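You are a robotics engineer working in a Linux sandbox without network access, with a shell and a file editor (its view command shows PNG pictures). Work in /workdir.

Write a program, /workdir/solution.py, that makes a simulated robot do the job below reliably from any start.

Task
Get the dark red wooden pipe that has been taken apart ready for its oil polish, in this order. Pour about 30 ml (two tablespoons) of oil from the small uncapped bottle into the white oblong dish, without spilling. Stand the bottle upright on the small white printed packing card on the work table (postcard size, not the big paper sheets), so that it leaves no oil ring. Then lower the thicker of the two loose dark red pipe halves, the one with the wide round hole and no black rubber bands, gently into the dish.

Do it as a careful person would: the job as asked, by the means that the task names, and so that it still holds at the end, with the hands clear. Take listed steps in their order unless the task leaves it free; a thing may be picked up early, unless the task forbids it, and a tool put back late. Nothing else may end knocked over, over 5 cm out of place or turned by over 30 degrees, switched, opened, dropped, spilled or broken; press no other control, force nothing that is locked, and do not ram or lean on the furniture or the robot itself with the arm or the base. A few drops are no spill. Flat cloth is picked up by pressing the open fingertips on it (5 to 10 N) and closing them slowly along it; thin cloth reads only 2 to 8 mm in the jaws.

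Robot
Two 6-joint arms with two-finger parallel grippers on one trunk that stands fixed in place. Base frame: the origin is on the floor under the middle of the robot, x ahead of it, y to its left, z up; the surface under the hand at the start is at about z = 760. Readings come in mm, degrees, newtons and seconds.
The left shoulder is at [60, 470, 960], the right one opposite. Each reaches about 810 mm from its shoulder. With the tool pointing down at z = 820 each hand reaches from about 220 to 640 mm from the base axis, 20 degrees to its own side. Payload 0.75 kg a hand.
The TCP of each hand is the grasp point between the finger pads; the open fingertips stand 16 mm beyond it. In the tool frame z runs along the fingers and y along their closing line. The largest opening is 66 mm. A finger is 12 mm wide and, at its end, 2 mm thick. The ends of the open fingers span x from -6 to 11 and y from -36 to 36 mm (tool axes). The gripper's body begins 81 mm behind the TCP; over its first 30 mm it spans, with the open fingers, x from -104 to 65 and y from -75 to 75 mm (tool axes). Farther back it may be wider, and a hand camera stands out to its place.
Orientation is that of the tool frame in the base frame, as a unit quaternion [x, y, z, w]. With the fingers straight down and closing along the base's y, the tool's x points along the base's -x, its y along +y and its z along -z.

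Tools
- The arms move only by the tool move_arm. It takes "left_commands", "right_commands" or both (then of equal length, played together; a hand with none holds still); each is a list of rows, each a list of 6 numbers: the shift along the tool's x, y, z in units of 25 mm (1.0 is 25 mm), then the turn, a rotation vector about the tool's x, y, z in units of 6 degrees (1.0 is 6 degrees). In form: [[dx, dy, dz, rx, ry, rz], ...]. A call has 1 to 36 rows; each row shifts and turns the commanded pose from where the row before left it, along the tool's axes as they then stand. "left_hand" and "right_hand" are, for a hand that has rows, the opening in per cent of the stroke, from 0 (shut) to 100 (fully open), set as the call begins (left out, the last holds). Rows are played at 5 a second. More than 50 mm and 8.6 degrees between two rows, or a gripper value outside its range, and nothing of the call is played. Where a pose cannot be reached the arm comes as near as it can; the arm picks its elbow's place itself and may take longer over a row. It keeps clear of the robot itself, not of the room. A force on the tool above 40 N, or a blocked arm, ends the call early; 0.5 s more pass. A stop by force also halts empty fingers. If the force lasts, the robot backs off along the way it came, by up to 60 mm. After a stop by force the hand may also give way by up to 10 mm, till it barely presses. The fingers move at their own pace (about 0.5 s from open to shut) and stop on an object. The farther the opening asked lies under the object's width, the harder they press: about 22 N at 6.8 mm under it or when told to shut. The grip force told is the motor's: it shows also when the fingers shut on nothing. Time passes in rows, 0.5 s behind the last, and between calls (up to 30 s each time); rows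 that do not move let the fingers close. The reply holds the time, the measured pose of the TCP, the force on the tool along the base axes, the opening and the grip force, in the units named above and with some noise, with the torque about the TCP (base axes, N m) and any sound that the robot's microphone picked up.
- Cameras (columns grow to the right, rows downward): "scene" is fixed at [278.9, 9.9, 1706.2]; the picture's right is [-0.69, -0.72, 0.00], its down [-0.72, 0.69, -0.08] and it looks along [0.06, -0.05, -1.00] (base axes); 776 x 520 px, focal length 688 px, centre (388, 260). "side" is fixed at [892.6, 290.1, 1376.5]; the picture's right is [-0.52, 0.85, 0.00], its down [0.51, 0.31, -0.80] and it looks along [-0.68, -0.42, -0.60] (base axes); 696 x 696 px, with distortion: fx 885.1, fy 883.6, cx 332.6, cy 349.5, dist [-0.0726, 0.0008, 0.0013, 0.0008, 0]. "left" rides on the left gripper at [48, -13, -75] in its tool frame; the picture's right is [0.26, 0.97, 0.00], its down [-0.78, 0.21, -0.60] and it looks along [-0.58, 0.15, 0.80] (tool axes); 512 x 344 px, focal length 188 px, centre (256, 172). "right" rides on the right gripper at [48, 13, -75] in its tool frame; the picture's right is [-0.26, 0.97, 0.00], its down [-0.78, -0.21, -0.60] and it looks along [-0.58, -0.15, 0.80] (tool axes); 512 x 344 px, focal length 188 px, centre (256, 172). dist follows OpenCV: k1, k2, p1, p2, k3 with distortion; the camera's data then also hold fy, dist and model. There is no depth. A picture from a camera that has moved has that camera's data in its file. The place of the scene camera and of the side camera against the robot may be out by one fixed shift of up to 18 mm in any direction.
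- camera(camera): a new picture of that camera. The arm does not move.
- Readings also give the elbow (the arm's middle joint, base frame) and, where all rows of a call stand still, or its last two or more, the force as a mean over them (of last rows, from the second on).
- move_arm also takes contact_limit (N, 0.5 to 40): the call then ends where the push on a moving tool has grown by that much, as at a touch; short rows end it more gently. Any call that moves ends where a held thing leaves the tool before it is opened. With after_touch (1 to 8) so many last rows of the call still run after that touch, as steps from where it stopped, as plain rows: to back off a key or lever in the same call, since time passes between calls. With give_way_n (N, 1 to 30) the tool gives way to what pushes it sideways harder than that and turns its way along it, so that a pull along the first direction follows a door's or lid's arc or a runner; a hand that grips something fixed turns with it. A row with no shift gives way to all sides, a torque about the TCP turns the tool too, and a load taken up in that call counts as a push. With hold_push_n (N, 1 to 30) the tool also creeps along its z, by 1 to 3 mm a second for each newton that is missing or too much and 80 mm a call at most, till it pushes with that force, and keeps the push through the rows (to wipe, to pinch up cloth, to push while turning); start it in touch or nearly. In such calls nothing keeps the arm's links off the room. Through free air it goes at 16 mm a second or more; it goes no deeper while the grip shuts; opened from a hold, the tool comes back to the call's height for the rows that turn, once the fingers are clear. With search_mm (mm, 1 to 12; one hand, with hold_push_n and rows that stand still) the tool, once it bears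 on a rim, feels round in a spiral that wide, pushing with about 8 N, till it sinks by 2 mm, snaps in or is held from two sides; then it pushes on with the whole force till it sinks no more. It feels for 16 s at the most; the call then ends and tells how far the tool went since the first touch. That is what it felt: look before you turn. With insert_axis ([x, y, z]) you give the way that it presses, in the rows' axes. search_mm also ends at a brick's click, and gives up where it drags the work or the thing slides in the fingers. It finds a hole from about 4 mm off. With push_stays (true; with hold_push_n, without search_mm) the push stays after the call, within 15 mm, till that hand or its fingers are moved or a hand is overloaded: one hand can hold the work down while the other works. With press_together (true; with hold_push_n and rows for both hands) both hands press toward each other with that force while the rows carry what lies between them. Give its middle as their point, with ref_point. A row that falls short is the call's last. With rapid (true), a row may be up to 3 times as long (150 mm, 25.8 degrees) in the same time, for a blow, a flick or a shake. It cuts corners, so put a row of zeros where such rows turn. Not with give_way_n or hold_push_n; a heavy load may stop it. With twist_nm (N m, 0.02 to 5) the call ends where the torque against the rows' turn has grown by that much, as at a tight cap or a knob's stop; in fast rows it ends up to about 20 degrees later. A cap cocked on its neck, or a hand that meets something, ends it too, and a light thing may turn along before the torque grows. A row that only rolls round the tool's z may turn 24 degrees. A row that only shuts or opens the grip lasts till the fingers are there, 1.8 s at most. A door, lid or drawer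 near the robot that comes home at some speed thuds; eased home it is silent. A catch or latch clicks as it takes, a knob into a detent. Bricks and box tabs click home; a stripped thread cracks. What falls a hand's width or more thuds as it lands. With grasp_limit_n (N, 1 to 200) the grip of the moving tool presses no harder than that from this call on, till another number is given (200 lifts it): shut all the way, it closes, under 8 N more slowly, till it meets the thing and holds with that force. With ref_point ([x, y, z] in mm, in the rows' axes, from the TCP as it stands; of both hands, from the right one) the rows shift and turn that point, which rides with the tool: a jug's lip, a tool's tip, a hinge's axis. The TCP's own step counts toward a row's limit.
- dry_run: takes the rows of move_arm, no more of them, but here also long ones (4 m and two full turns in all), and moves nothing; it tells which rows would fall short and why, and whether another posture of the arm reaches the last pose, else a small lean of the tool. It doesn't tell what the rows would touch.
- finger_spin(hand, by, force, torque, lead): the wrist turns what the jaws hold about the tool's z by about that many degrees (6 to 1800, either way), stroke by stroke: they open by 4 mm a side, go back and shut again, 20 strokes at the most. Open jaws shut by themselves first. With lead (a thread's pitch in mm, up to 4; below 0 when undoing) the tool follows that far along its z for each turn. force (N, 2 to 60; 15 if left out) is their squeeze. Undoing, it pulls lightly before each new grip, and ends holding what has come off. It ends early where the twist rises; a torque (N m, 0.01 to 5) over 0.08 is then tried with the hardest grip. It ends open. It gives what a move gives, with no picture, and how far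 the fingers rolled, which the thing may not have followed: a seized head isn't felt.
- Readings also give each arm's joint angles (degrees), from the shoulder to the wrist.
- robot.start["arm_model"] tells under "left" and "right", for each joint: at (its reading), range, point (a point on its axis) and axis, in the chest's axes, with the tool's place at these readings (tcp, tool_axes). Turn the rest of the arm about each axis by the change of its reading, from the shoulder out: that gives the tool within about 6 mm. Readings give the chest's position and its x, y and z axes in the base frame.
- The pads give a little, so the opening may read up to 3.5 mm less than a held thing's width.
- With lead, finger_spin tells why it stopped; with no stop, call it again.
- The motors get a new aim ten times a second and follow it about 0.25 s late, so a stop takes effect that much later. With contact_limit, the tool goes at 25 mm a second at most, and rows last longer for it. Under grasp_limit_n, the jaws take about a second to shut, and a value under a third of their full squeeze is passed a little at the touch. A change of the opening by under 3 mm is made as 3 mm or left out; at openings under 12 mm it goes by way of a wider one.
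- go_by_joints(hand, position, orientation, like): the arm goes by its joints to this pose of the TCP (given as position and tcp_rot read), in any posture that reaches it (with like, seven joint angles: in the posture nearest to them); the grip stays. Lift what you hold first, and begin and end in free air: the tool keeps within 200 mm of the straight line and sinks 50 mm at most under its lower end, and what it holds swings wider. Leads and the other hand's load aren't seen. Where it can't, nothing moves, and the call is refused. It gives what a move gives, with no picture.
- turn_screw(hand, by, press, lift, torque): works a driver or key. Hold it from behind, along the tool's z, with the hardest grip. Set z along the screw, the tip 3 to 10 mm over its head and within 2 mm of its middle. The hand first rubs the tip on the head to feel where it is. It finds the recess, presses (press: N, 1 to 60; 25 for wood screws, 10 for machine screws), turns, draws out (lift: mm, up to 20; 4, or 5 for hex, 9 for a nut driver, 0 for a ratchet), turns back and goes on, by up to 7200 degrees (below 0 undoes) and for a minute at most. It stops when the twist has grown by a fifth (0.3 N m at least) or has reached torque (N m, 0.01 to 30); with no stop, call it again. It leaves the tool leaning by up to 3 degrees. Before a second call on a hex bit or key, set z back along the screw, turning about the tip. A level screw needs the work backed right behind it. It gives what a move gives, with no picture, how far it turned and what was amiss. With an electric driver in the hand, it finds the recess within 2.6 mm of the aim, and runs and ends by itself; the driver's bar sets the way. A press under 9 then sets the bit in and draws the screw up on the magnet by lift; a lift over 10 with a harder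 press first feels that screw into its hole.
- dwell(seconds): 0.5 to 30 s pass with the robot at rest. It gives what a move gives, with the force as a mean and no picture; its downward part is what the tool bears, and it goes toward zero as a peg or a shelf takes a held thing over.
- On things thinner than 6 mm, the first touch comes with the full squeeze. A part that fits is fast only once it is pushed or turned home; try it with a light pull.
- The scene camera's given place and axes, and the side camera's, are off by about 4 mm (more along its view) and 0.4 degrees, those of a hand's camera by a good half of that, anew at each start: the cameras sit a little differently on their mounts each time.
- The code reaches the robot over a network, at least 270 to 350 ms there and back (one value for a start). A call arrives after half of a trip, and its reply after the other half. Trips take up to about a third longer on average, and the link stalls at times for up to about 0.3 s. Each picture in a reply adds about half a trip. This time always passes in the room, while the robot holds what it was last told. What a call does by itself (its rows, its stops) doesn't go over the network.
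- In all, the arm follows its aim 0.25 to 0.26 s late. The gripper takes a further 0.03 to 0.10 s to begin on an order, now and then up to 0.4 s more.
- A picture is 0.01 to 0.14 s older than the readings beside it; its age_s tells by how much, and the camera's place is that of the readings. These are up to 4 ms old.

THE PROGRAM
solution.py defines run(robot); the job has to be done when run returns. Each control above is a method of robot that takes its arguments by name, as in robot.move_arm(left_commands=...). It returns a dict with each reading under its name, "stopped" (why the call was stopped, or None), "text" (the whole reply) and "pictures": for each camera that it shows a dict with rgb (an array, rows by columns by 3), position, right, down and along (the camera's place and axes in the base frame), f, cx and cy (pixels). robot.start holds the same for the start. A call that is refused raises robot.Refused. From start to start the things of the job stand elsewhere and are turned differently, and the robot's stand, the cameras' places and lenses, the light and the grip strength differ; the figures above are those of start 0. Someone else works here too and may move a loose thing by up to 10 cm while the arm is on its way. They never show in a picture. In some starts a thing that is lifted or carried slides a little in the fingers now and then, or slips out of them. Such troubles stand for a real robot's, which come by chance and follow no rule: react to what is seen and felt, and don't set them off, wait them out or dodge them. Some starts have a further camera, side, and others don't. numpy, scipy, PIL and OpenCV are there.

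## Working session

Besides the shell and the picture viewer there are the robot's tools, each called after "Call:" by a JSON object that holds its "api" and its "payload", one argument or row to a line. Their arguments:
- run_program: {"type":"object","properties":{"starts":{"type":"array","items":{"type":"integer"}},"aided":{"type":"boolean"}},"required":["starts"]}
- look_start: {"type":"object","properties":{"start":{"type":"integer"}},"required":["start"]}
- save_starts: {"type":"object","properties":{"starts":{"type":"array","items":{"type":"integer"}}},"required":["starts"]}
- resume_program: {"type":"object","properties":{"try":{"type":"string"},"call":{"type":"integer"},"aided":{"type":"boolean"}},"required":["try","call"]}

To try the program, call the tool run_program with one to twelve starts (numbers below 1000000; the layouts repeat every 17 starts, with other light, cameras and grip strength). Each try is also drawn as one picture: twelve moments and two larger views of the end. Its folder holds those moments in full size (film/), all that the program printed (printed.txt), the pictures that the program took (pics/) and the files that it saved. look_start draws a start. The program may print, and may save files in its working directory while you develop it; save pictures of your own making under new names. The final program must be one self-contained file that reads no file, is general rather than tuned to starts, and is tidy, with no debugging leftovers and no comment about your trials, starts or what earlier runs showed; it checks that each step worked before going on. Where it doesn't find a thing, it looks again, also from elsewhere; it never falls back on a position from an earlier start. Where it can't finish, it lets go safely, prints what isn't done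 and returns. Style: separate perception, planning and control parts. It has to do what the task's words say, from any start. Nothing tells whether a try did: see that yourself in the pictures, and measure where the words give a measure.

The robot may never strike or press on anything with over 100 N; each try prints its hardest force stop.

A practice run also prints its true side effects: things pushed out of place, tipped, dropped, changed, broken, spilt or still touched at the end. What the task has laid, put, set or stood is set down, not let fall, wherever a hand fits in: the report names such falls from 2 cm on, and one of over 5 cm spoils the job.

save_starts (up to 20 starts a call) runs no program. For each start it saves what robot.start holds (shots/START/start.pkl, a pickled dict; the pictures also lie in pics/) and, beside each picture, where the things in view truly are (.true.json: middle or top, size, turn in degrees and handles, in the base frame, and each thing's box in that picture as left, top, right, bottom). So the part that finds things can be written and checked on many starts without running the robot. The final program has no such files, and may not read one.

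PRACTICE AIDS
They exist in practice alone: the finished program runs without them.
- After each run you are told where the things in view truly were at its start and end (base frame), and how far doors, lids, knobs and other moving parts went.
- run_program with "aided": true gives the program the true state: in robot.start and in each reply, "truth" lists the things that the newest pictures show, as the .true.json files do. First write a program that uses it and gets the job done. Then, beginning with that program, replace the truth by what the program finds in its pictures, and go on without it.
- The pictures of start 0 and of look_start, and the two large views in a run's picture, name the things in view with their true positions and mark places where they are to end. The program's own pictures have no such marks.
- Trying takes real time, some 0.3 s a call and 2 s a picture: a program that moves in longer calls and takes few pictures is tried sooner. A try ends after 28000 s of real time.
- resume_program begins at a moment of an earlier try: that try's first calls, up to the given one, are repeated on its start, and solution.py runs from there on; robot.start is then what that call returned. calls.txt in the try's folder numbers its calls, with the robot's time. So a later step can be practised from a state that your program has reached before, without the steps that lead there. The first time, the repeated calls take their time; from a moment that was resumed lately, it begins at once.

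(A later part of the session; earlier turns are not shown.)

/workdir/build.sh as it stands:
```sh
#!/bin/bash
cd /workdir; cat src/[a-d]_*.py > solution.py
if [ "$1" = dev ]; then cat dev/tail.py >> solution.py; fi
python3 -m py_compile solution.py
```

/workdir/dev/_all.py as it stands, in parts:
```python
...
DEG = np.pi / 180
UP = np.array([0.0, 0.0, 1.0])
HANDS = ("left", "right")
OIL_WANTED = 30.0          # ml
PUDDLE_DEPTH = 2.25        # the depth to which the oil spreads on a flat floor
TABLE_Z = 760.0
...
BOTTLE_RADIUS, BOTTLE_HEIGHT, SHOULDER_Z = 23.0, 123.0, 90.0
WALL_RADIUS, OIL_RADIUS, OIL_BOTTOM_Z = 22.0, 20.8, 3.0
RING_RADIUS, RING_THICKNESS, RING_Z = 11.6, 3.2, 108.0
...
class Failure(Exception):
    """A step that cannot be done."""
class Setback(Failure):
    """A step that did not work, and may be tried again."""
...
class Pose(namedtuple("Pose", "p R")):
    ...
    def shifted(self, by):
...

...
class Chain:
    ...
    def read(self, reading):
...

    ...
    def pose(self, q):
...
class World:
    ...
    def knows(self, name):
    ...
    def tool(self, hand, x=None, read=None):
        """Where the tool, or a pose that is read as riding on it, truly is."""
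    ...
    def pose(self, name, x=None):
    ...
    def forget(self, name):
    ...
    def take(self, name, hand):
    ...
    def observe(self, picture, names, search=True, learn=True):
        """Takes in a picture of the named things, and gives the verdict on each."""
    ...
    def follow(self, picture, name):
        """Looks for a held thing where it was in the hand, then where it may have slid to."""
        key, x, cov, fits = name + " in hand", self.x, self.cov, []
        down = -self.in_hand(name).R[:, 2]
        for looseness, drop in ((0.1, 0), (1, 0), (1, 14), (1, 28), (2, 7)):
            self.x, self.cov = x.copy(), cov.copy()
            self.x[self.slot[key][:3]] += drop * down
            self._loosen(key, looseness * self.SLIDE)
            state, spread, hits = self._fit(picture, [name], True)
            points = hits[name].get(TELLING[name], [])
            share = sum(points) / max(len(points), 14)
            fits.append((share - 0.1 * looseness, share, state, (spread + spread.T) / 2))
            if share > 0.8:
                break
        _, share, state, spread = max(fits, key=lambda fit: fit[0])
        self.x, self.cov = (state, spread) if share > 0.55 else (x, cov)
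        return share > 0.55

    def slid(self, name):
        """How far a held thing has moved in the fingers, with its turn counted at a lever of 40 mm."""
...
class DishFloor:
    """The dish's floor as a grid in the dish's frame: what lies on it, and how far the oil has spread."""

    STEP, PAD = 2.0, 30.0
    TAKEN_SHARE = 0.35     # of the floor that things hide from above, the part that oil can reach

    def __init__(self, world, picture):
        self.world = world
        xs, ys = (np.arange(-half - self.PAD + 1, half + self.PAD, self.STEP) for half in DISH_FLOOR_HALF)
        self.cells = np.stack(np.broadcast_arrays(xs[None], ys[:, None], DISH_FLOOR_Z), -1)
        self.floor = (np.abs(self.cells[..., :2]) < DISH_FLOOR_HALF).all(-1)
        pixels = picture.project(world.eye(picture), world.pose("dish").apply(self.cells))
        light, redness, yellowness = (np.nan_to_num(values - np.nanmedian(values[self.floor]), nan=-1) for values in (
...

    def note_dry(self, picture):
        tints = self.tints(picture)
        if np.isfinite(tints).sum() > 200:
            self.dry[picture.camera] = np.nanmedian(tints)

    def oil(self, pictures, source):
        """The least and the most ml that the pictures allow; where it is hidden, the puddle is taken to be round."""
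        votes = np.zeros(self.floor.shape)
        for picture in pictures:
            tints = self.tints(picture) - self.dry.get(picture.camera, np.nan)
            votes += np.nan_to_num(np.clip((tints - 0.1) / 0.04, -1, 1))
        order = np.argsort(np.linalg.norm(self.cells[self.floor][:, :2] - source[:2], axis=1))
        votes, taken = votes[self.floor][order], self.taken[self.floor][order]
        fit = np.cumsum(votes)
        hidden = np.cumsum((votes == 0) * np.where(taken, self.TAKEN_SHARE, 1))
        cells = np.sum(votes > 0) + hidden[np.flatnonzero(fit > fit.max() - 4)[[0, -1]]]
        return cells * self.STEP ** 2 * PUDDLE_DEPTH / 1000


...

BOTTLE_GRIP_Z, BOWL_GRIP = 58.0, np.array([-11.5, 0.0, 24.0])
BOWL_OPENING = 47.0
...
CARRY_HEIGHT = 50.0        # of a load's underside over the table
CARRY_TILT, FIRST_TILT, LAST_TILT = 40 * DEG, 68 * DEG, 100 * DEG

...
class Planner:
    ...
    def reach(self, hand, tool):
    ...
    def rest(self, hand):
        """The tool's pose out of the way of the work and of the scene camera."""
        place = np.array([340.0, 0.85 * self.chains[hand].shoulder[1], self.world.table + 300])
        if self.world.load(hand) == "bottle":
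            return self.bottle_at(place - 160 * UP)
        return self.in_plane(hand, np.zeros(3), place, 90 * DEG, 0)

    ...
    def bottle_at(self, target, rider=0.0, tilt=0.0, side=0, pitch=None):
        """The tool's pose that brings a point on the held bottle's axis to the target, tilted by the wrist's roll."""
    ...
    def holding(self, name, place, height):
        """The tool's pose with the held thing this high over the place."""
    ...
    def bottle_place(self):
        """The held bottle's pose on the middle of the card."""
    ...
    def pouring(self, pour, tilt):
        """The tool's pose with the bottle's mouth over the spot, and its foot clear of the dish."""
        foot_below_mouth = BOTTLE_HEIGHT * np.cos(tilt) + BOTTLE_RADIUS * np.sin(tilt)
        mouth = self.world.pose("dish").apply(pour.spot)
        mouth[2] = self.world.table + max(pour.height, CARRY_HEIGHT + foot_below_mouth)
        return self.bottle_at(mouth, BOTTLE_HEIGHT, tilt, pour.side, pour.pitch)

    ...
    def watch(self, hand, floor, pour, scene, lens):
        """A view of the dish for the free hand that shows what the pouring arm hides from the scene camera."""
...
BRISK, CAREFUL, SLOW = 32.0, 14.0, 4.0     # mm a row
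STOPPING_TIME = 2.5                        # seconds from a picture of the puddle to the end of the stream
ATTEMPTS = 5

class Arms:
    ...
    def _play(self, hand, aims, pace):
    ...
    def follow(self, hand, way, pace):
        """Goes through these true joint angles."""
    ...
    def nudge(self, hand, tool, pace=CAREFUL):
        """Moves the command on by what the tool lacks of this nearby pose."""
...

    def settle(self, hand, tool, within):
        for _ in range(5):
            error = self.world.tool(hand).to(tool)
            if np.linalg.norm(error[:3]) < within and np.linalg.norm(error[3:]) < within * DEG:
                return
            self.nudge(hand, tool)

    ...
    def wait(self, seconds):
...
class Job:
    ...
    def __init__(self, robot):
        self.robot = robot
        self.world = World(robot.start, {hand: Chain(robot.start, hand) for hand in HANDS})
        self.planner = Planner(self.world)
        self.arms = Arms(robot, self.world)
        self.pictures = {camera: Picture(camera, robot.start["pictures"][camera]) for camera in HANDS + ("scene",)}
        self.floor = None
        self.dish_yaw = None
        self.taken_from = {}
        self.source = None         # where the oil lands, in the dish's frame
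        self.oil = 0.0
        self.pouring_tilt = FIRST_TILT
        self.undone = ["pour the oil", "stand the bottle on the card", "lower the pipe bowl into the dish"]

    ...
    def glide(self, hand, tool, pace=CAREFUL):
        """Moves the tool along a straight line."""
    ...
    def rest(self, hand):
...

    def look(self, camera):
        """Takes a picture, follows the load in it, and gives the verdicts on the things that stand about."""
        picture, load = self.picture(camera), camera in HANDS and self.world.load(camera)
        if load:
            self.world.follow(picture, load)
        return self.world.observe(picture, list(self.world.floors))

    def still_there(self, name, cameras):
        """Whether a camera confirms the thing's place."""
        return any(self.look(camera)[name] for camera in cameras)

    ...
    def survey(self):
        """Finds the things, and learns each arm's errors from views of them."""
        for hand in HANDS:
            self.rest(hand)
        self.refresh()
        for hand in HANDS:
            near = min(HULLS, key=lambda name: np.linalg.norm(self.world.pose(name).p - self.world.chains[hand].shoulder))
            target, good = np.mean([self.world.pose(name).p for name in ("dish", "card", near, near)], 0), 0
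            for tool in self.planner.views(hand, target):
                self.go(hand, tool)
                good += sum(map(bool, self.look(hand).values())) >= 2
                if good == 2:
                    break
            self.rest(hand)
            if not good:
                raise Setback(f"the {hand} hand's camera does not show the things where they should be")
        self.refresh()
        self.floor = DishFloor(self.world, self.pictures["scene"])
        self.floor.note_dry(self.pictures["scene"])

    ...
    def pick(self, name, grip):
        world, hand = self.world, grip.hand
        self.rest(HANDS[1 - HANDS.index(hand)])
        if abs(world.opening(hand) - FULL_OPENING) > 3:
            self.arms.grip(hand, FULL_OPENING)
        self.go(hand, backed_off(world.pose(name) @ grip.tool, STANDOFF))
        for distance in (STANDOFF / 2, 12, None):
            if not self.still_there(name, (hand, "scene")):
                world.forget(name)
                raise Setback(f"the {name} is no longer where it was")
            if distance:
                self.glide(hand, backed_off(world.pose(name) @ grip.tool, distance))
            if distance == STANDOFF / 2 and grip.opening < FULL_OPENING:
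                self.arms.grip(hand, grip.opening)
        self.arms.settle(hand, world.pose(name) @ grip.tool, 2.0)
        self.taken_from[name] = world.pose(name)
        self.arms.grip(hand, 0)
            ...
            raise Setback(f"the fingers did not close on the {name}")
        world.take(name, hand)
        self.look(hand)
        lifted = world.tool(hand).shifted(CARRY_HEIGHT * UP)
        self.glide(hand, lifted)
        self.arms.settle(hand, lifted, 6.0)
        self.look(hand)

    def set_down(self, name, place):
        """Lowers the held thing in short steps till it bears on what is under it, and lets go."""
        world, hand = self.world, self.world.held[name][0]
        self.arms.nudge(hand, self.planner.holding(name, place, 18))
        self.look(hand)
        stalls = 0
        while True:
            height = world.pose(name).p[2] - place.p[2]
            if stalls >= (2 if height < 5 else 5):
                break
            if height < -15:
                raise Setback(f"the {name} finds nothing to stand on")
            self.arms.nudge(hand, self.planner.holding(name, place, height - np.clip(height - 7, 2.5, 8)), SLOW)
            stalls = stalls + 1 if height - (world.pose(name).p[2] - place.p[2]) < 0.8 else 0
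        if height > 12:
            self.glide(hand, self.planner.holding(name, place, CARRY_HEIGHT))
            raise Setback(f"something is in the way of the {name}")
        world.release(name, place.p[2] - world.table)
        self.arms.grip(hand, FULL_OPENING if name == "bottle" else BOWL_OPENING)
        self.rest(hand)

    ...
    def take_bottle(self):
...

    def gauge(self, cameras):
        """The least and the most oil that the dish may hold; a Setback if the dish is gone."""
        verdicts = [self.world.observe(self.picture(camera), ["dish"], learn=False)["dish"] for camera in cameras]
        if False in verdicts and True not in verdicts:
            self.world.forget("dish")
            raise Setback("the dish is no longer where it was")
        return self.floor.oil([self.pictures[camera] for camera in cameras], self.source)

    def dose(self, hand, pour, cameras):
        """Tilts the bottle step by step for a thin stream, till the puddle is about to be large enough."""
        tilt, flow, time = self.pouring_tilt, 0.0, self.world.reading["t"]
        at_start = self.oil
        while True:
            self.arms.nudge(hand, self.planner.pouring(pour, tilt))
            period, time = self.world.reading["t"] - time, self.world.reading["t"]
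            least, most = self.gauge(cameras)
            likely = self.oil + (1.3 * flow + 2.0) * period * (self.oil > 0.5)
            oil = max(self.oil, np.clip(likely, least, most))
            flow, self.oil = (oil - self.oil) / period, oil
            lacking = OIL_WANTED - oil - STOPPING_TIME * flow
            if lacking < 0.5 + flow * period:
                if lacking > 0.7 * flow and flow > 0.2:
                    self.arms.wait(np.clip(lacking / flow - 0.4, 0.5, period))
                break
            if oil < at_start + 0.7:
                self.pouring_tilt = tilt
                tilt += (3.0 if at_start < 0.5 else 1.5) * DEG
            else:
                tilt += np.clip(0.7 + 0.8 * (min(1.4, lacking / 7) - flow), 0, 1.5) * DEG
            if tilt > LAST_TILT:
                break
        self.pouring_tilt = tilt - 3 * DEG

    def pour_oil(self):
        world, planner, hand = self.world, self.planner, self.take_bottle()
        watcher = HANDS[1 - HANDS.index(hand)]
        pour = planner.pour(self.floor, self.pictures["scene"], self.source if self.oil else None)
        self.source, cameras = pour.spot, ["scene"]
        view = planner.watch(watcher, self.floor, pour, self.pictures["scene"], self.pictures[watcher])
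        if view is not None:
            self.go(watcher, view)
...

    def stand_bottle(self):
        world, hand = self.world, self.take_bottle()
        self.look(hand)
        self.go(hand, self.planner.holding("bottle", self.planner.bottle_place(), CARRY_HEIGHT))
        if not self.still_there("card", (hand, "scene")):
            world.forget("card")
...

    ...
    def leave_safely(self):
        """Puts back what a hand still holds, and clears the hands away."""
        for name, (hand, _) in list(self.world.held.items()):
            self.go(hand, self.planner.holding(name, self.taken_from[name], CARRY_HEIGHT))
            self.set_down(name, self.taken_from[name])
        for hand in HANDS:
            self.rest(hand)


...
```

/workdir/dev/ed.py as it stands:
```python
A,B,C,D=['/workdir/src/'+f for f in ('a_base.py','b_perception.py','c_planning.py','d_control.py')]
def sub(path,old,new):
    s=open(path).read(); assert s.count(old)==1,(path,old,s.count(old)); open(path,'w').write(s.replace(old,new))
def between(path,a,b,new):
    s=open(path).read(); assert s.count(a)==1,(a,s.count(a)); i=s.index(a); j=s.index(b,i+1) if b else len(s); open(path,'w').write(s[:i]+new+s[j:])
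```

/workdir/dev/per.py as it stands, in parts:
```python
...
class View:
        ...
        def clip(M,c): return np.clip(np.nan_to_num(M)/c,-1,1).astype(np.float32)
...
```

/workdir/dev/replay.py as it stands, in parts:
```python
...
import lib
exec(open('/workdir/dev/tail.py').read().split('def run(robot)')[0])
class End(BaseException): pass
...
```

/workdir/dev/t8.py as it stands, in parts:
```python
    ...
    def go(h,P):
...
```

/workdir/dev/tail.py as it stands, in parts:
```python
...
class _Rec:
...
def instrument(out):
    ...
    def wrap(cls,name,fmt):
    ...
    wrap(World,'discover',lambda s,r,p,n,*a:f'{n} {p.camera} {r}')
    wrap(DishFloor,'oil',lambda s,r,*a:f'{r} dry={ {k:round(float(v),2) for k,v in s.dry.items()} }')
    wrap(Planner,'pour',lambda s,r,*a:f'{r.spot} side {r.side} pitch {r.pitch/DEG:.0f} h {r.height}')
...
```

View /workdir/viz/a.png

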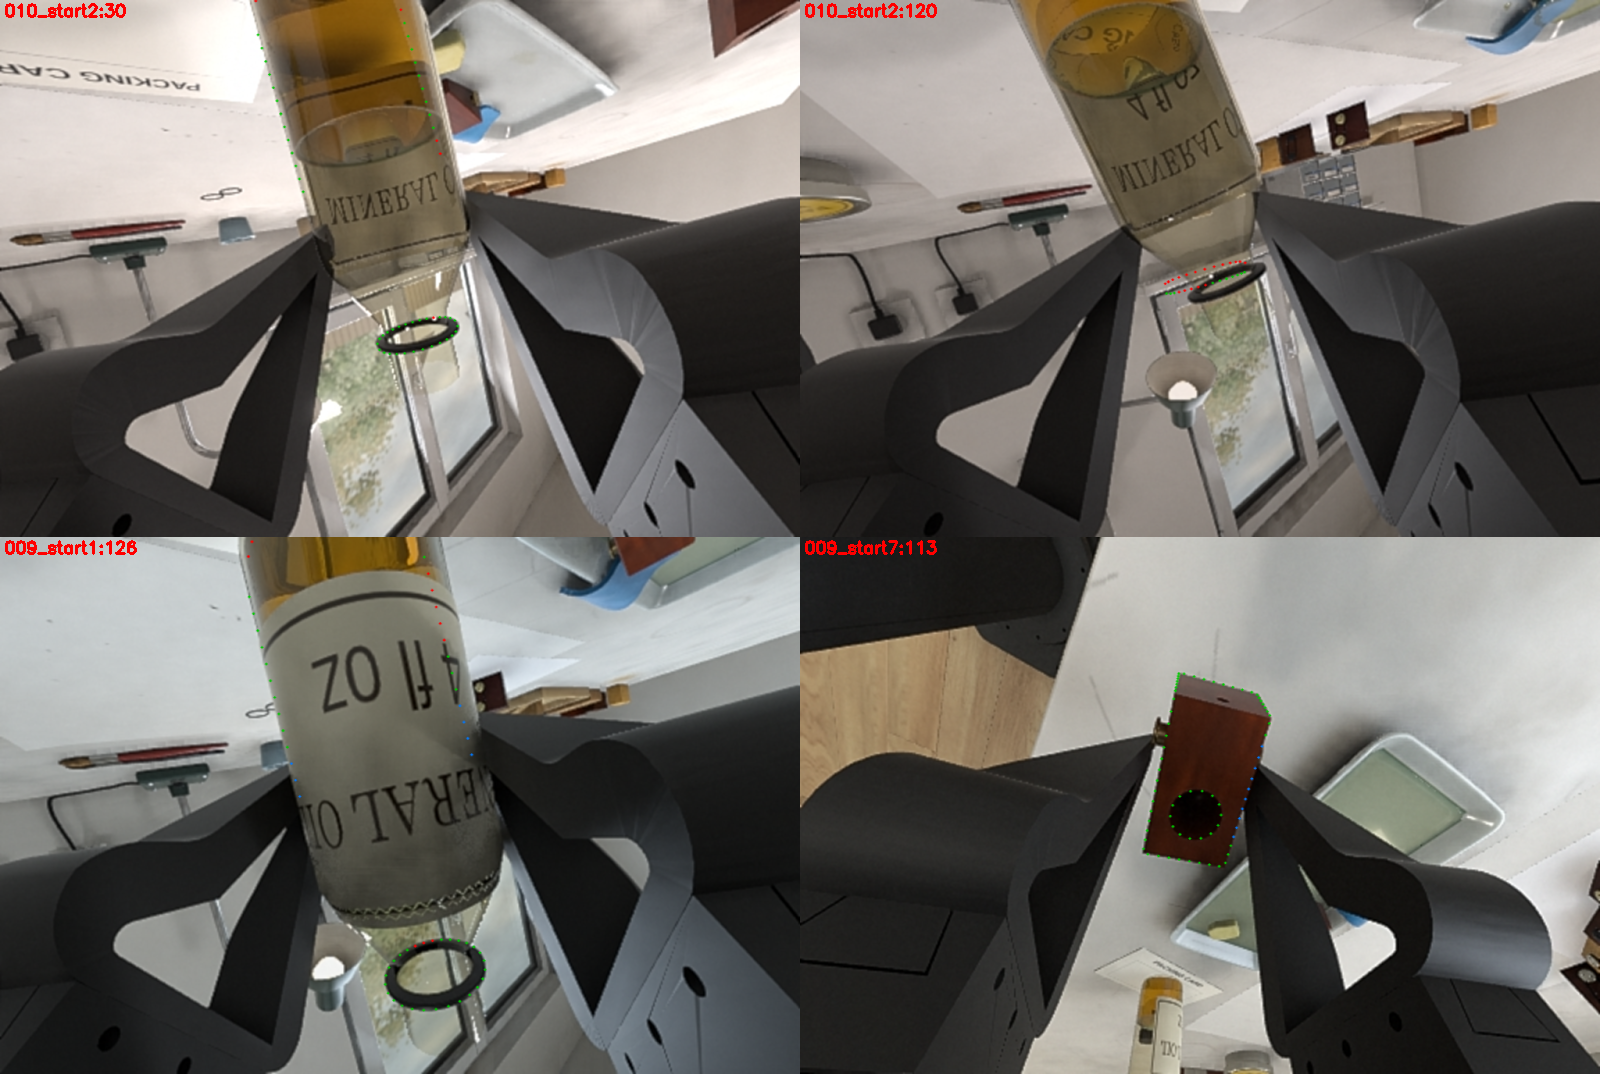

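```bash
cd /workdir/dev; cat > e2.py <<'E'
from ed import *
sub(A,"PUDDLE_DEPTH = 2.25        # the depth","PUDDLE_DEPTH = 2.5         # the depth")
sub(A,"WALL_RADIUS, OIL_RADIUS, OIL_BOTTOM_Z = 22.0,","WALL_RADIUS, OIL_RADIUS, OIL_BOTTOM_Z = 22.3,")
sub(B,"((0.1, 0), (1, 0), (1, 14), (1, 28), (2, 7))","((0, 0), (1, 0), (1, 14), (1, 28), (2, 7))")
sub(B,'''if share > 0.55 else (x, cov)
        return share > 0.55''','''if share > 0.6 else (x, cov)
        return share > 0.6''')
between(B,"    def note_dry(self, picture):","        order = np.argsort",'''    def note_dry(self, picture):
        tints = self.tints(picture)
        if np.isfinite(tints).sum() > 200:
            usual = self.dry.get(picture.camera, np.nanmedian(tints))
            self.dry[picture.camera] = usual + cv2.blur(np.nan_to_num(tints - usual), (5, 5))

    def oil(self, pictures, source):
        """The least and the most ml that the pictures allow; where it is hidden, the puddle is taken to be round."""
        votes = np.zeros(self.floor.shape)
        for picture in pictures:
            tints = self.tints(picture) - self.dry.get(picture.camera, np.nan)
            opinion = np.nan_to_num(np.clip((tints - self.WET_TINT) / 0.04, -1, 1))
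            votes += np.isfinite(tints) * cv2.blur(opinion, (3, 3))
''')
sub(B,'''    TAKEN_SHARE = 0.35 ''','''    WET_TINT = 0.07
    TAKEN_SHARE = 0.35 ''')
sub(C,"BOTTLE_GRIP_Z, BOWL_GRIP = 58.0,","BOTTLE_GRIP_Z, BOWL_GRIP = 52.0,")
sub(C,'''CARRY_TILT, FIRST_TILT, LAST_TILT = 40 * DEG, 68 * DEG, 100 * DEG''','''POUR_FOOT_HEIGHT = 60.0    # of the bottle's foot over the table, while it is over the dish
CARRY_TILT, FIRST_TILT, LAST_TILT = 40 * DEG, 70 * DEG, 100 * DEG''')
sub(C,"max(pour.height, CARRY_HEIGHT + foot_below_mouth)","max(pour.height, POUR_FOOT_HEIGHT + foot_below_mouth)")
sub(C,"self.bottle_at(place - 160 * UP)","self.bottle_at(place - 220 * UP)")
sub(D,'''STOPPING_TIME = 2.5                        # seconds from a picture of the puddle to the end of the stream
ATTEMPTS = 5''','''SLIDE_LIMITS = {"bottle": 15.0, "bowl": 9.0}
OIL_PER_TILT = 5.0 / DEG                   # ml that leave the nearly level bottle as it tilts on
ATTEMPTS = 8''')
sub(D,'''    def settle(self, hand, tool, within):''','''    def roll(self, hand, angle):
        """Turns the last joint alone, and tells how far it went."""
        before = self.chains[hand].read(self.world.reading)[5]
        self._play(hand, [self.aim[hand] + [0, 0, 0, 0, 0, angle]], CAREFUL)
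        return self.chains[hand].read(self.world.reading)[5] - before

    def settle(self, hand, tool, within):''')
between(D,"    def look(self, camera):","    def still_there",'''    def look(self, camera):
        """Takes a picture, and gives the verdicts on the camera's own load and on the things that stand about."""
        picture, load = self.picture(camera), camera in HANDS and self.world.load(camera)
        verdicts = {load: self.world.follow(picture, load)} if load else {}
        return {**verdicts, **self.world.observe(picture, list(self.world.floors))}

''')
between(D,'''        world.take(name, hand)
''',"    def set_down",'''        world.take(name, hand)
        self.load_in_sight = self.look(hand)[name]
        lifted = world.tool(hand).shifted(CARRY_HEIGHT * UP)
        self.glide(hand, lifted)
        self.arms.settle(hand, lifted, 6.0)
        self.check_hold(name)

    def sits_well(self, name):
        """Whether a held thing still lies in the fingers much as it was taken."""
        before, self.load_in_sight = self.load_in_sight, self.look(self.world.held[name][0])[name]
        return self.world.slid(name) < SLIDE_LIMITS[name] and (self.load_in_sight or not before)

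    def put_back(self, name):
        """Sets a held thing down where it was taken; a bottle that may be oily goes on the card."""
        on_card = name == "bottle" and self.oil and self.world.knows("card")
        place = self.planner.bottle_place() if on_card else self.taken_from[name]
        self.go(self.world.held[name][0], self.planner.holding(name, place, CARRY_HEIGHT))
        self.set_down(name, place)

    def check_hold(self, name):
        if not self.sits_well(name):
            self.put_back(name)
            raise Setback(f"the {name} slid in the fingers")

''')
sub(D,'''        self.arms.nudge(hand, self.planner.holding(name, place, 18))
        self.look(hand)
''','''        self.look(hand)
        self.arms.nudge(hand, self.planner.holding(name, place, 18))
        in_sight = self.look(hand)[name]
''')
sub(D,"        if height > 12:","        if in_sight and height > 12:")
sub(D,'''        self.taken_from = {}
''','''        self.taken_from = {}
        self.load_in_sight = False
''')
between(D,"    def gauge(self, cameras):","    def stand_bottle",'''    def gauge(self, cameras):
        """The least and the most oil that the dish may hold; a Setback if the dish is gone."""
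        pictures = [self.picture(camera) for camera in cameras]
        verdicts = (self.world.observe(picture, ["dish"], learn=False)["dish"] for picture in pictures)
        if next((verdict for verdict in verdicts if verdict is not None), True) is False:
            self.world.forget("dish")
            raise Setback("the dish is no longer where it was")
        return self.floor.oil(pictures, self.source)

    def settled_oil(self, cameras):
        """Holds still while the stream dies down, unless there is enough oil before that."""
        for _ in range(3):
            self.arms.wait(1.5)
            least, most = self.gauge(cameras)
            if least > OIL_WANTED:
                break
        return least, most

    def start_stream(self, hand, pour, cameras):
        """Tilts the bottle step by step till the puddle grows."""
        if not self.oil:
            self.gauge(cameras)
            for camera in cameras:
                self.floor.note_dry(self.pictures[camera])
        least, most = self.gauge(cameras)
        self.oil = self.oil and np.clip(self.oil, least, most)
        enough, step = least + 1.0, (1.0 if self.oil else 2.0) * DEG
        while least < enough:
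            if self.oil > OIL_WANTED - 4:
                return
            if self.pouring_tilt > LAST_TILT:
                raise Failure("no more oil comes out of the bottle")
            self.pouring_tilt += step
            self.arms.nudge(hand, self.planner.pouring(pour, self.pouring_tilt))
            least, most = self.gauge(cameras)
        self.oil = least
        self.oil = np.clip(least + 4, *self.settled_oil(cameras))

    def dose(self, hand, cameras):
        """Tilts on by as much as the lacking oil calls for. The tilt tells what to expect, the puddle what came."""
        while self.oil < OIL_WANTED - 2:
            axis = self.world.pose("bottle").R[:, 2]
            tilt_per_roll = -np.cross(self.world.tool(hand).R[:, 2], axis)[2] / np.hypot(*axis[:2])
            lacking = OIL_WANTED - 1 - self.oil
            portion = lacking if lacking < 10 else min(12, lacking - 6)
            tilted = tilt_per_roll * self.arms.roll(hand, portion / OIL_PER_TILT / tilt_per_roll)
            self.pouring_tilt += tilted
            if self.pouring_tilt > LAST_TILT:
                raise Failure(f"the bottle gave only about {self.oil:.0f} ml")
            before, expected = self.oil, max(0.5, tilted * OIL_PER_TILT)
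            self.oil += expected
            came = np.clip(self.oil, *self.settled_oil(cameras)) - before
            self.oil = before + np.clip(came, 0.6 * expected, 1.4 * expected + 1)

    def tilt_through(self, hand, pour, tilts, pace):
        self.arms.follow(hand, [self.planner.reach(hand, self.planner.pouring(pour, tilt)) for tilt in tilts], pace)

    def pour_oil(self):
        world, planner, hand = self.world, self.planner, self.take_bottle()
        watcher = HANDS[1 - HANDS.index(hand)]
        pour = planner.pour(self.floor, self.pictures["scene"], self.source if self.oil else None)
        self.source, cameras = pour.spot, ["scene"]
        view = planner.watch(watcher, self.floor, pour, self.pictures["scene"], self.pictures[watcher])
        if view is not None:
            self.go(watcher, view)
            cameras.append(watcher)
            self.look(watcher)
        self.gauge(cameras)
        self.go(hand, planner.pouring(pour, CARRY_TILT))
        self.check_hold("bottle")
        self.gauge(cameras)
        self.pouring_tilt = max(FIRST_TILT, self.pouring_tilt - 5 * DEG)
        try:
            self.tilt_through(hand, pour, np.linspace(CARRY_TILT, FIRST_TILT, 4)[1:], CAREFUL)
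            self.look(hand)
            self.arms.settle(hand, planner.pouring(pour, FIRST_TILT), 4.0)
            self.start_stream(hand, pour, cameras)
            self.dose(hand, cameras)
        finally:
            if "bottle" in world.held:
                self.tilt_through(hand, pour._replace(height=pour.height + 10), (FIRST_TILT, CARRY_TILT), 2 * CAREFUL)
                self.arms.wait(2)
                self.look(hand)
                self.go(hand, planner.holding("bottle", planner.bottle_place(), CARRY_HEIGHT))
        self.gauge(cameras)
        self.rest(watcher)
        print(f"The dish holds about {self.oil:.0f} ml of oil.")

''')
sub(D,'''        self.look(hand)
        self.go(hand, self.planner.holding("bottle", self.planner.bottle_place(), CARRY_HEIGHT))
        if not self.still_there("card"''','''        self.go(hand, self.planner.holding("bottle", self.planner.bottle_place(), CARRY_HEIGHT))
        if not self.still_there("card"''')
sub(D,'''        for name, (hand, _) in list(self.world.held.items()):
            self.go(hand, self.planner.holding(name, self.taken_from[name], CARRY_HEIGHT))
            self.set_down(name, self.taken_from[name])
''','''        for name in list(self.world.held):
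            self.put_back(name)
''')
sub('/workdir/dev/tail.py','''f'{r} dry={ {k:round(float(v),2) for k,v in s.dry.items()} }')''','''f'{r} tint='+' '.join(f"{np.nan_to_num(np.nanpercentile(np.append(s.tints(p)-s.dry.get(p.camera,0),0),[10,50,90]))*100}".replace(' ','_') for p in a[0]))
    wrap(Arms,'roll',lambda s,r,h,a:f"t={s.world.reading['t']} {a/DEG:.2f} -> {r/DEG:.2f} tilt={np.degrees(np.arccos(s.world.pose('bottle').R[2,2])):.1f}")''')
E
python3 e2.py; cat t8.py; cd ..; ./build.sh dev
```

```text
from lib import *
def setq(w,h,q):
    P=w.chains[h].pose(q); j=np.zeros(7); j[w.chains[h].moving]=np.degrees(q)
    w.reading={**w.reading,h+'_joint angles':j,h+'_position':P.p,h+'_tcp_rot':Rotation.from_matrix(P.R).as_quat()}
def width(w,h,v): w.reading={**w.reading,h+'_grip_width':v}
for s in map(int,sys.argv[1:]):
    d,T=shot(s); w=World(d,{h:Chain(d,h) for h in HANDS}); pl=Planner(w); t0=time.time()
    for n in NAMES: w.place(n,*T[n]['centre'][:2],T[n]['yaw']*DEG,0.,1)
    def go(h,P):
        way=pl.route(h,pl.reach(h,P)); setq(w,h,way[-1]); return len(way)
    n=[go(h,pl.rest(h)) for h in HANDS]
    d0,T0=shot(3); w0=World(d0,w.chains); w0.place('dish',*T0['dish']['centre'][:2],T0['dish']['yaw']*DEG,0.,12); p0=Picture('scene',d0['pictures']['scene']); w0.observe(p0,['dish'])
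    fl=DishFloor(w0,p0); fl.world=w; sc=Picture('scene',d['pictures']['scene'])
    nv=[len(list(pl.views(h,w.pose('dish').p))) for h in HANDS]+[len(list(pl.search_views(h))) for h in HANDS]
    g=pl.bottle_grip(); h=g.hand; tool=w.pose('bottle')@g.tool; gap=pl.approach_gap('bottle',g)
    n+=[go(h,backed_off(tool,100))]; setq(w,h,pl.reach(h,tool)); w.take('bottle',h); width(w,h,43); setq(w,h,pl.reach(h,tool.shifted(50*UP)))
    t1=time.time(); p=pl.pour(fl,sc); t2=time.time(); v=pl.watch('left',fl,p,sc,Picture('left',d['pictures']['left'])); t3=time.time()
    n+=[go('left',v),go(h,pl.pouring(p,CARRY_TILT))]; q=pl.reach(h,pl.pouring(p,85*DEG)); setq(w,h,q)
    a=fl.in_view(sc,w.eye(sc),w.screens('scene','dish')); lens=Picture('left',d['pictures']['left']); b=fl.in_view(lens,v@w.mounts['left'],w.screens('left','dish'))
    setq(w,h,pl.reach(h,pl.pouring(p,CARRY_TILT)))
    n+=[go(h,pl.bottle_at(w.pose('card').p+50*UP)),go('left',pl.rest('left'))]; setq(w,h,pl.reach(h,pl.bottle_at(w.pose('card').p))); gc=pl.clearance(h,w.joints(h),ignore=('load',)); w.release('bottle',2); width(w,h,66); setq(w,h,pl.reach(h,pl.rest(h)))
    t4=time.time(); gb=pl.bowl_grip(fl); pb=pl.bowl_place(gb,fl)
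    print(s,nv,n,f'pitch {np.degrees(np.arcsin(-g.tool.R[2,2])):.0f} gap {gap:.0f}/{gc:.0f} pour {p.spot[:2]} {p.side} {p.pitch/DEG:.0f} {p.height} q={np.degrees(q).round()} see {a[fl.floor].mean():.2f} {b[fl.floor].mean():.2f} {(a|b)[fl.floor].mean():.2f} bowl {gb.hand} {gb.tool.R[0,2]:.2f} gap {pl.approach_gap("bowl",gb):.0f} {pb[0]:.0f} {pb[1].p[:2]} times {t1-t0:.0f} {t2-t1:.0f} {t3-t2:.0f} {time.time()-t4:.0f}',flush=True)
```

```bash
cd /workdir/dev; cat > e3.py <<'E'
from ed import *
sub(C,"self.bottle_at(place - 220 * UP)","self.bottle_at(place - 190 * UP)")
sub(D,'''        if not self.oil:
            self.gauge(cameras)
            for camera in cameras:
                self.floor.note_dry(self.pictures[camera])
        least, most = self.gauge(cameras)
        self.oil = self.oil and np.clip(self.oil, least, most)
        enough, step = least + 1.0, (1.0 if self.oil else 2.0) * DEG
''','''        least, most = self.gauge(cameras)
        if not self.tipped:
            for camera in cameras:
                self.floor.note_dry(self.pictures[camera])
            self.tipped, least = True, 0.0
        self.oil = np.clip(self.oil, least, most)
        enough, step = least + 1.0, (1.0 if self.oil > 10 else 2.0) * DEG
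''')
sub(D,'''name == "bottle" and self.oil and''','''name == "bottle" and self.tipped and''')
sub(D,'''self.source if self.oil else None''','''self.source if self.tipped else None''')
sub(D,'''        self.oil = 0.0
''','''        self.oil = 0.0
        self.tipped = False
''')
E
python3 e3.py; cd ..; ./build.sh dev; cd dev; (python3 t8.py 0 1 2 3 4 5 6 7 8 > /tmp/a.txt 2>&1 &  python3 t8.py 9 10 11 12 13 14 15 16 > /tmp/b.txt 2>&1; wait); cat /tmp/a.txt /tmp/b.txt | cut -c1-230
```

```text
0 [4, 3, 5, 5] [1, 1, 2, 1, 1, 1, 1] pitch 30 gap 31/31 pour [-61.  -4.] -1 18 88 q=[ 42.  52.  78.   0. -22. -95.] see 0.46 0.69 0.74 bowl left 0.21 gap 6 10 [-65.  -4.] times 2 1 1 10
1 [4, 3, 5, 5] [1, 1, 1, 1, 2, 2, 1] pitch 30 gap 25/31 pour [-7. -6.] 1 28 88 q=[ 65.  54.  66.   0.  -2. 101.] see 0.47 0.47 0.63 bowl left 0.00 gap 3 10 [-65.  -8.] times 2 2 1 5
2 [4, 3, 5, 5] [1, 1, 1, 1, 2, 2, 1] pitch 30 gap 27/31 pour [-7. -6.] 1 18 88 q=[ 63.  58.  65.  -0. -14.  95.] see 0.48 0.38 0.57 bowl left 0.00 gap 7 10 [-65.  -8.] times 2 2 1 4
3 [4, 3, 5, 5] [1, 1, 1, 1, 2, 2, 1] pitch 30 gap 31/31 pour [-7. -6.] -1 18 106 q=[ 47.  54.  70.   0. -16. -95.] see 0.57 0.72 0.73 bowl left 0.00 gap 7 10 [-65.  -8.] times 2 2 1 5
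4 [4, 3, 5, 5] [1, 1, 1, 1, 1, 2, 1] pitch 30 gap 31/31 pour [-61.  -4.] 1 18 97 q=[ 67.  54.  73.  -0. -19.  95.] see 0.08 0.14 0.22 bowl left 0.00 gap 7 10 [-65.  -8.] times 3 1 1 5
5 [4, 3, 5, 5] [1, 1, 1, 1, 2, 2, 1] pitch 30 gap 29/31 pour [-61.  -4.] 1 18 88 q=[ 63.  59.  63.  -0. -13.  95.] see 0.01 0.15 0.16 bowl left 0.00 gap 7 10 [-65.  -8.] times 2 1 1 5
6 [4, 3, 5, 5] [1, 1, 1, 1, 1, 2, 1] pitch 30 gap 31/31 pour [-61.  -4.] 1 18 97 q=[ 67.  54.  73.  -0. -19.  95.] see 0.41 0.14 0.48 bowl left 0.00 gap 7 10 [-65.  -8.] times 3 2 1 5
7 [4, 3, 5, 5] [1, 1, 1, 1, 1, 2, 1] pitch 30 gap 24/31 pour [-7. -6.] 1 18 88 q=[ 57.  56.  70.  -0. -17.  95.] see 0.43 0.36 0.58 bowl left 0.00 gap 7 10 [-65.  -8.] times 2 2 1 4
8 [4, 3, 5, 5] [1, 1, 1, 1, 1, 2, 1] pitch 30 gap 31/31 pour [-61.  -4.] 1 18 97 q=[68. 63. 54. -0. -8. 95.] see 0.39 0.16 0.47 bowl left 0.00 gap 7 10 [-65.  -8.] times 2 1 1 4
9 [4, 3, 5, 5] [1, 1, 2, 1, 1, 1, 1] pitch 30 gap 31/31 pour [-61.  -4.] -1 18 88 q=[ 45.  42.  99.   0. -33. -95.] see 0.44 0.71 0.75 bowl left 0.00 gap 7 10 [-31. -12.] times 2 1 1 6
10 [4, 3, 5, 5] [1, 1, 1, 1, 2, 1, 1] pitch 30 gap 31/31 pour [-61.  -4.] -1 18 88 q=[ 47.  51.  79.   0. -22. -95.] see 0.60 0.68 0.79 bowl left 0.00 gap 7 10 [-65.  -8.] times 2 1 1 5
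11 [4, 3, 5, 5] [1, 1, 1, 1, 1, 1, 1] pitch 30 gap 31/31 pour [-61.  -4.] -1 18 88 q=[ 50.  45.  93.   0. -30. -95.] see 0.62 0.68 0.77 bowl left 0.00 gap 7 10 [-65.  -8.] times 3 1 1 5
12 [4, 3, 5, 5] [1, 1, 1, 1, 1, 2, 1] pitch 30 gap 31/31 pour [-61.  -4.] 1 18 97 q=[ 67.  54.  73.  -0. -19.  95.] see 0.07 0.14 0.21 bowl left 0.00 gap 7 10 [-65.  -8.] times 3 2 1 5
13 [4, 4, 5, 5] [1, 1, 2, 1, 2, 2, 1] pitch 30 gap 27/31 pour [-61.  -4.] 1 28 88 q=[ 61.  50.  74.   0.  -6. 101.] see 0.40 0.27 0.55 bowl left 0.00 gap 7 10 [-65.  -8.] times 2 1 0 4
14 [4, 3, 5, 5] [1, 1, 1, 1, 1, 1, 1] pitch 30 gap 28/31 pour [-61.  -4.] -1 18 88 q=[ 48.  46.  90.   0. -28. -95.] see 0.32 0.68 0.72 bowl left 0.00 gap 7 10 [-65.  -8.] times 2 1 1 5
15 [4, 3, 5, 5] [1, 1, 1, 1, 2, 2, 1] pitch 30 gap 21/31 pour [-7. -6.] -1 18 106 q=[ 53.  55.  69.   0. -15. -95.] see 0.27 0.72 0.73 bowl left 0.00 gap 7 10 [-65.  -8.] times 2 2 1 4
16 [4, 3, 5, 5] [1, 1, 1, 1, 1, 2, 1] pitch 30 gap 29/31 pour [-7. -6.] 1 18 88 q=[ 63.  58.  65.  -0. -15.  95.] see 0.08 0.37 0.39 bowl left 0.00 gap 7 10 [-65.  -8.] times 2 2 1 5
```

Call:
{"api": "run_program", "payload": {
  "starts": [17,18,21,22,26,33]
}}

```text
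start 17: the program ran to its end; ended at 255 s after 149 calls; force stops 0; side effects: none; picture: runs/011_start17/film.png
truly, at the start (base frame, mm): bottle of mineral oil middle [369.0, -146.0, 821.0], turned -111.0 degrees; oblong dish middle [494.0, 74.0, 768.0], turned 97.0 degrees; packing card middle [477.0, -131.0, 761.0], turned -72.0 degrees; padauk pipe bowl middle [360.0, 40.0, 777.0], turned -90.0 degrees; blue polishing cloth middle [445.0, 46.0, 772.0], its own corners [[476.0, 28.0, 767.0], [462.0, 75.0, 770.0], [417.0, 62.0, 764.0], [427.0, 15.0, 767.0]], 95% lying open; padauk pipe stem middle [468.0, 106.0, 775.0], turned -90.0 degrees; pat of beeswax middle [497.0, 157.0, 768.0], turned 59.0 degrees; bloodwood pipe stem middle [679.0, 187.0, 794.0], turned -27.0 degrees; bloodwood pipe bowl middle [679.0, 187.0, 778.0], turned -27.0 degrees; lid middle [540.0, -300.0, 767.0], turned -90.0 degrees
truly, at the end (base frame, mm): bottle of mineral oil middle [478.0, -131.0, 823.0], turned -120.0 degrees; oblong dish middle [494.0, 74.0, 768.0], turned 97.0 degrees; packing card middle [477.0, -131.0, 761.0], turned -72.0 degrees; padauk pipe bowl middle [506.0, 9.0, 782.0], turned -39.0 degrees; lid middle [540.0, -300.0, 767.0], turned -90.0 degrees; pat of beeswax middle [497.0, 157.0, 768.0], turned 59.0 degrees; padauk pipe stem middle [468.0, 106.0, 775.0], turned -90.0 degrees
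The dish holds about 28 ml of oil.
The job is done.

start 18: the program ran to its end; ended at 260 s after 146 calls; force stops 0; side effects: none; picture: runs/011_start18/film.png
truly, at the start (base frame, mm): bottle of mineral oil middle [348.0, -78.0, 821.0], turned -72.0 degrees; oblong dish middle [402.0, 112.0, 768.0], turned -90.0 degrees; packing card middle [455.0, -76.0, 761.0], turned 2.0 degrees; padauk pipe bowl middle [310.0, 90.0, 777.0], turned -90.0 degrees; padauk pipe stem middle [424.0, 77.0, 775.0], turned 83.0 degrees; blue polishing cloth middle [454.0, 134.0, 772.0], its own corners [[425.0, 155.0, 767.0], [434.0, 107.0, 770.0], [480.0, 115.0, 764.0], [475.0, 163.0, 767.0]], 93% lying open; pat of beeswax middle [389.0, 30.0, 768.0], turned -128.0 degrees; lid middle [490.0, -250.0, 767.0], turned -90.0 degrees; bloodwood pipe stem middle [629.0, 237.0, 794.0], turned -27.0 degrees; rubber ring middle [630.0, 220.0, 785.0]; bloodwood pipe bowl middle [629.0, 237.0, 778.0], turned -27.0 degrees
truly, at the end (base frame, mm): bottle of mineral oil middle [457.0, -73.0, 823.0], turned -80.0 degrees; oblong dish middle [402.0, 112.0, 768.0], turned -90.0 degrees; packing card middle [455.0, -76.0, 761.0], turned 2.0 degrees; padauk pipe bowl middle [400.0, 182.0, 782.0], turned 150.0 degrees; lid middle [490.0, -250.0, 767.0], turned -90.0 degrees; blue polishing cloth middle [454.0, 134.0, 771.0], its own corners [[425.0, 155.0, 766.0], [435.0, 107.0, 766.0], [478.0, 115.0, 763.0], [474.0, 163.0, 767.0]], 90% lying open; bloodwood pipe stem middle [629.0, 237.0, 794.0], turned -27.0 degrees; padauk pipe stem middle [424.0, 77.0, 775.0], turned 83.0 degrees; bloodwood pipe bowl middle [629.0, 237.0, 778.0], turned -27.0 degrees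; rubber ring middle [630.0, 220.0, 785.0]; bar of buffing compound middle [670.0, -390.0, 771.0], turned -76.0 degrees
The dish holds about 30 ml of oil.
The job is done.

start 21: the program ran to its end; ended at 287 s after 163 calls; force stops 0; side effects: none; picture: runs/011_start21/film.png
truly, at the start (base frame, mm): bottle of mineral oil middle [295.0, -150.0, 821.0], turned -90.0 degrees; oblong dish middle [385.0, 60.0, 768.0], turned -90.0 degrees; packing card middle [415.0, -160.0, 761.0], turned -90.0 degrees; padauk pipe bowl middle [260.0, 40.0, 777.0], turned -90.0 degrees; blue polishing cloth middle [437.0, 82.0, 772.0], its own corners [[408.0, 103.0, 767.0], [417.0, 55.0, 770.0], [463.0, 63.0, 764.0], [458.0, 111.0, 767.0]], 94% lying open; padauk pipe stem middle [407.0, 26.0, 775.0], turned 84.0 degrees; pat of beeswax middle [372.0, -22.0, 768.0], turned -127.0 degrees; bloodwood pipe stem middle [579.0, 187.0, 794.0], turned -27.0 degrees; bloodwood pipe bowl middle [579.0, 187.0, 778.0], turned -27.0 degrees; walnut pipe stem middle [641.0, 163.0, 795.0], turned -35.0 degrees; lid middle [440.0, -300.0, 767.0], turned -90.0 degrees; walnut pipe bowl middle [641.0, 163.0, 779.0], turned -35.0 degrees; paper towel middle [615.0, -15.0, 760.0], its own corners [[475.0, 235.0, 761.0], [475.0, -265.0, 762.0], [755.0, -265.0, 763.0], [755.0, 235.0, 760.0]], 100% lying open; maple pipe stem middle [686.0, 145.0, 794.0], turned -28.0 degrees; order list middle [656.0, 218.0, 761.0], its own corners [[510.0, 317.0, 760.0], [524.0, 102.0, 761.0], [802.0, 120.0, 760.0], [788.0, 335.0, 760.0]], 100% lying open; maple pipe bowl middle [686.0, 145.0, 778.0], turned -28.0 degrees
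truly, at the end (base frame, mm): bottle of mineral oil middle [417.0, -162.0, 823.0], turned -136.0 degrees; oblong dish middle [385.0, 60.0, 768.0], turned -90.0 degrees; packing card middle [415.0, -160.0, 761.0], turned -90.0 degrees; padauk pipe bowl middle [383.0, 125.0, 782.0], turned 150.0 degrees; lid middle [440.0, -300.0, 767.0], turned -90.0 degrees; bar of buffing compound middle [620.0, -440.0, 771.0], turned -76.0 degrees; lid middle [635.0, -325.0, 780.0], turned -78.0 degrees; bloodwood pipe stem middle [579.0, 187.0, 794.0], turned -27.0 degrees; tin of paste wax middle [635.0, -325.0, 770.0], turned -78.0 degrees; bloodwood pipe bowl middle [579.0, 187.0, 778.0], turned -27.0 degrees; left eye shield of the buffer middle [752.0, -450.0, 954.0], turned to -0.0 degrees (shut 0.0, open 95.0); oak pipe stem middle [665.0, 425.0, 776.0], turned 7.0 degrees; blue polishing cloth middle [437.0, 82.0, 771.0], its own corners [[408.0, 103.0, 766.0], [418.0, 55.0, 766.0], [461.0, 63.0, 763.0], [457.0, 111.0, 767.0]], 91% lying open; yellow rag middle [601.0, -586.0, 762.0], its own corners [[531.0, -532.0, 762.0], [546.0, -654.0, 761.0], [667.0, -635.0, 765.0], [649.0, -517.0, 763.0]], 95% lying open; oak pipe bowl middle [677.0, 475.0, 782.0], turned 3.0 degrees
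truly, parts that move: left eye shield of the buffer turns from 0 (shut) to 95 (open) degrees: -0 at the start, -0 to -0 on the way, -0 at the end
The dish holds about 33 ml of oil.
The job is done.

start 22: the program ran to its end; ended at 315 s after 178 calls; force stops 0; side effects: none; picture: runs/011_start22/film.png
truly, at the start (base frame, mm): bottle of mineral oil middle [345.0, -150.0, 821.0], turned -90.0 degrees; oblong dish middle [435.0, 60.0, 768.0], turned -90.0 degrees; packing card middle [465.0, -160.0, 761.0], turned -90.0 degrees; padauk pipe bowl middle [310.0, 40.0, 777.0], turned -90.0 degrees; padauk pipe stem middle [457.0, 26.0, 775.0], turned 84.0 degrees; blue polishing cloth middle [487.0, 82.0, 772.0], its own corners [[458.0, 103.0, 767.0], [467.0, 55.0, 770.0], [513.0, 63.0, 764.0], [508.0, 111.0, 767.0]], 94% lying open; pat of beeswax middle [422.0, -22.0, 768.0], turned -127.0 degrees; bloodwood pipe stem middle [629.0, 187.0, 794.0], turned -27.0 degrees; lid middle [490.0, -300.0, 767.0], turned -90.0 degrees; rubber ring middle [630.0, 170.0, 785.0]; bloodwood pipe bowl middle [629.0, 187.0, 778.0], turned -27.0 degrees; walnut pipe stem middle [691.0, 163.0, 795.0], turned -35.0 degrees; rubber ring middle [690.0, 147.0, 785.0]; walnut pipe bowl middle [691.0, 163.0, 779.0], turned -35.0 degrees
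truly, at the end (base frame, mm): bottle of mineral oil middle [468.0, -159.0, 823.0], turned -118.0 degrees; oblong dish middle [435.0, 60.0, 768.0], turned -90.0 degrees; packing card middle [465.0, -160.0, 761.0], turned -90.0 degrees; padauk pipe bowl middle [434.0, 125.0, 782.0], turned 150.0 degrees; lid middle [490.0, -300.0, 767.0], turned -90.0 degrees; bar of buffing compound middle [670.0, -440.0, 771.0], turned -76.0 degrees; bloodwood pipe stem middle [629.0, 187.0, 794.0], turned -27.0 degrees; lid middle [685.0, -325.0, 780.0], turned -78.0 degrees; blue polishing cloth middle [487.0, 83.0, 771.0], its own corners [[458.0, 104.0, 766.0], [467.0, 55.0, 766.0], [511.0, 63.0, 763.0], [506.0, 111.0, 766.0]], 91% lying open
Trying again, as the bottle slid in the fingers.
The dish holds about 29 ml of oil.
The job is done.

start 26: the program ran to its end; ended at 261 s after 151 calls; force stops 0; side effects: none; picture: runs/011_start26/film.png
truly, at the start (base frame, mm): bottle of mineral oil middle [390.0, -193.0, 821.0], turned -19.0 degrees; oblong dish middle [418.0, 43.0, 768.0], turned 102.0 degrees; packing card middle [465.0, -160.0, 761.0], turned -90.0 degrees; padauk pipe bowl middle [310.0, 40.0, 777.0], turned -90.0 degrees; padauk pipe stem middle [389.0, 72.0, 775.0], turned -84.0 degrees; blue polishing cloth middle [372.0, 10.0, 772.0], its own corners [[405.0, -4.0, 767.0], [386.0, 41.0, 770.0], [343.0, 24.0, 764.0], [357.0, -23.0, 767.0]], 94% lying open; pat of beeswax middle [413.0, 125.0, 768.0], turned 65.0 degrees; lid middle [490.0, -300.0, 767.0], turned -90.0 degrees
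truly, at the end (base frame, mm): bottle of mineral oil middle [467.0, -159.0, 823.0], turned -21.0 degrees; oblong dish middle [418.0, 43.0, 768.0], turned 102.0 degrees; packing card middle [465.0, -160.0, 761.0], turned -90.0 degrees; padauk pipe bowl middle [436.0, 19.0, 782.0], turned 12.0 degrees; lid middle [490.0, -300.0, 767.0], turned -90.0 degrees; pat of beeswax middle [413.0, 125.0, 768.0], turned 65.0 degrees; padauk pipe stem middle [389.0, 72.0, 775.0], turned -84.0 degrees; bar of buffing compound middle [670.0, -440.0, 771.0], turned -76.0 degrees; bloodwood pipe stem middle [629.0, 187.0, 794.0], turned -27.0 degrees; lid middle [685.0, -325.0, 780.0], turned -78.0 degrees
The dish holds about 33 ml of oil.
The job is done.

start 33: the program ran to its end; ended at 264 s after 147 calls; force stops 0; side effects: none; picture: runs/011_start33/film.png
truly, at the start (base frame, mm): bottle of mineral oil middle [338.0, -104.0, 821.0], turned 23.0 degrees; oblong dish middle [435.0, 110.0, 768.0], turned -90.0 degrees; packing card middle [457.0, -107.0, 761.0], turned -57.0 degrees; padauk pipe bowl middle [302.0, 181.0, 777.0], turned -102.0 degrees; pat of beeswax middle [422.0, 28.0, 768.0], turned -127.0 degrees; blue polishing cloth middle [487.0, 132.0, 772.0], its own corners [[458.0, 153.0, 767.0], [467.0, 105.0, 770.0], [513.0, 113.0, 764.0], [508.0, 161.0, 767.0]], 94% lying open; padauk pipe stem middle [457.0, 75.0, 775.0], turned 84.0 degrees; lid middle [490.0, -250.0, 767.0], turned -90.0 degrees; bloodwood pipe stem middle [629.0, 237.0, 794.0], turned -27.0 degrees; rubber ring middle [630.0, 220.0, 785.0]; bloodwood pipe bowl middle [629.0, 237.0, 778.0], turned -27.0 degrees; walnut pipe stem middle [691.0, 213.0,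 795.0], turned -35.0 degrees; rubber ring middle [690.0, 197.0, 785.0]; walnut pipe bowl middle [691.0, 213.0, 779.0], turned -35.0 degrees; paper towel middle [665.0, 35.0, 760.0], its own corners [[525.0, 285.0, 761.0], [525.0, -215.0, 762.0], [805.0, -215.0, 763.0], [805.0, 285.0, 760.0]], 100% lying open
truly, at the end (base frame, mm): bottle of mineral oil middle [460.0, -106.0, 823.0], turned 0.0 degrees; oblong dish middle [435.0, 110.0, 768.0], turned -90.0 degrees; packing card middle [457.0, -107.0, 761.0], turned -57.0 degrees; padauk pipe bowl middle [429.0, 176.0, 782.0], turned 165.0 degrees; lid middle [490.0, -250.0, 767.0], turned -90.0 degrees; blue polishing cloth middle [487.0, 132.0, 771.0], its own corners [[458.0, 153.0, 766.0], [468.0, 105.0, 766.0], [511.0, 113.0, 763.0], [507.0, 161.0, 767.0]], 91% lying open; bloodwood pipe stem middle [629.0, 237.0, 794.0], turned -27.0 degrees; bar of buffing compound middle [670.0, -390.0, 771.0], turned -76.0 degrees; bloodwood pipe bowl middle [629.0, 237.0, 778.0], turned -27.0 degrees; rubber ring middle [630.0, 220.0, 785.0]
The dish holds about 30 ml of oil.
The job is done.
```

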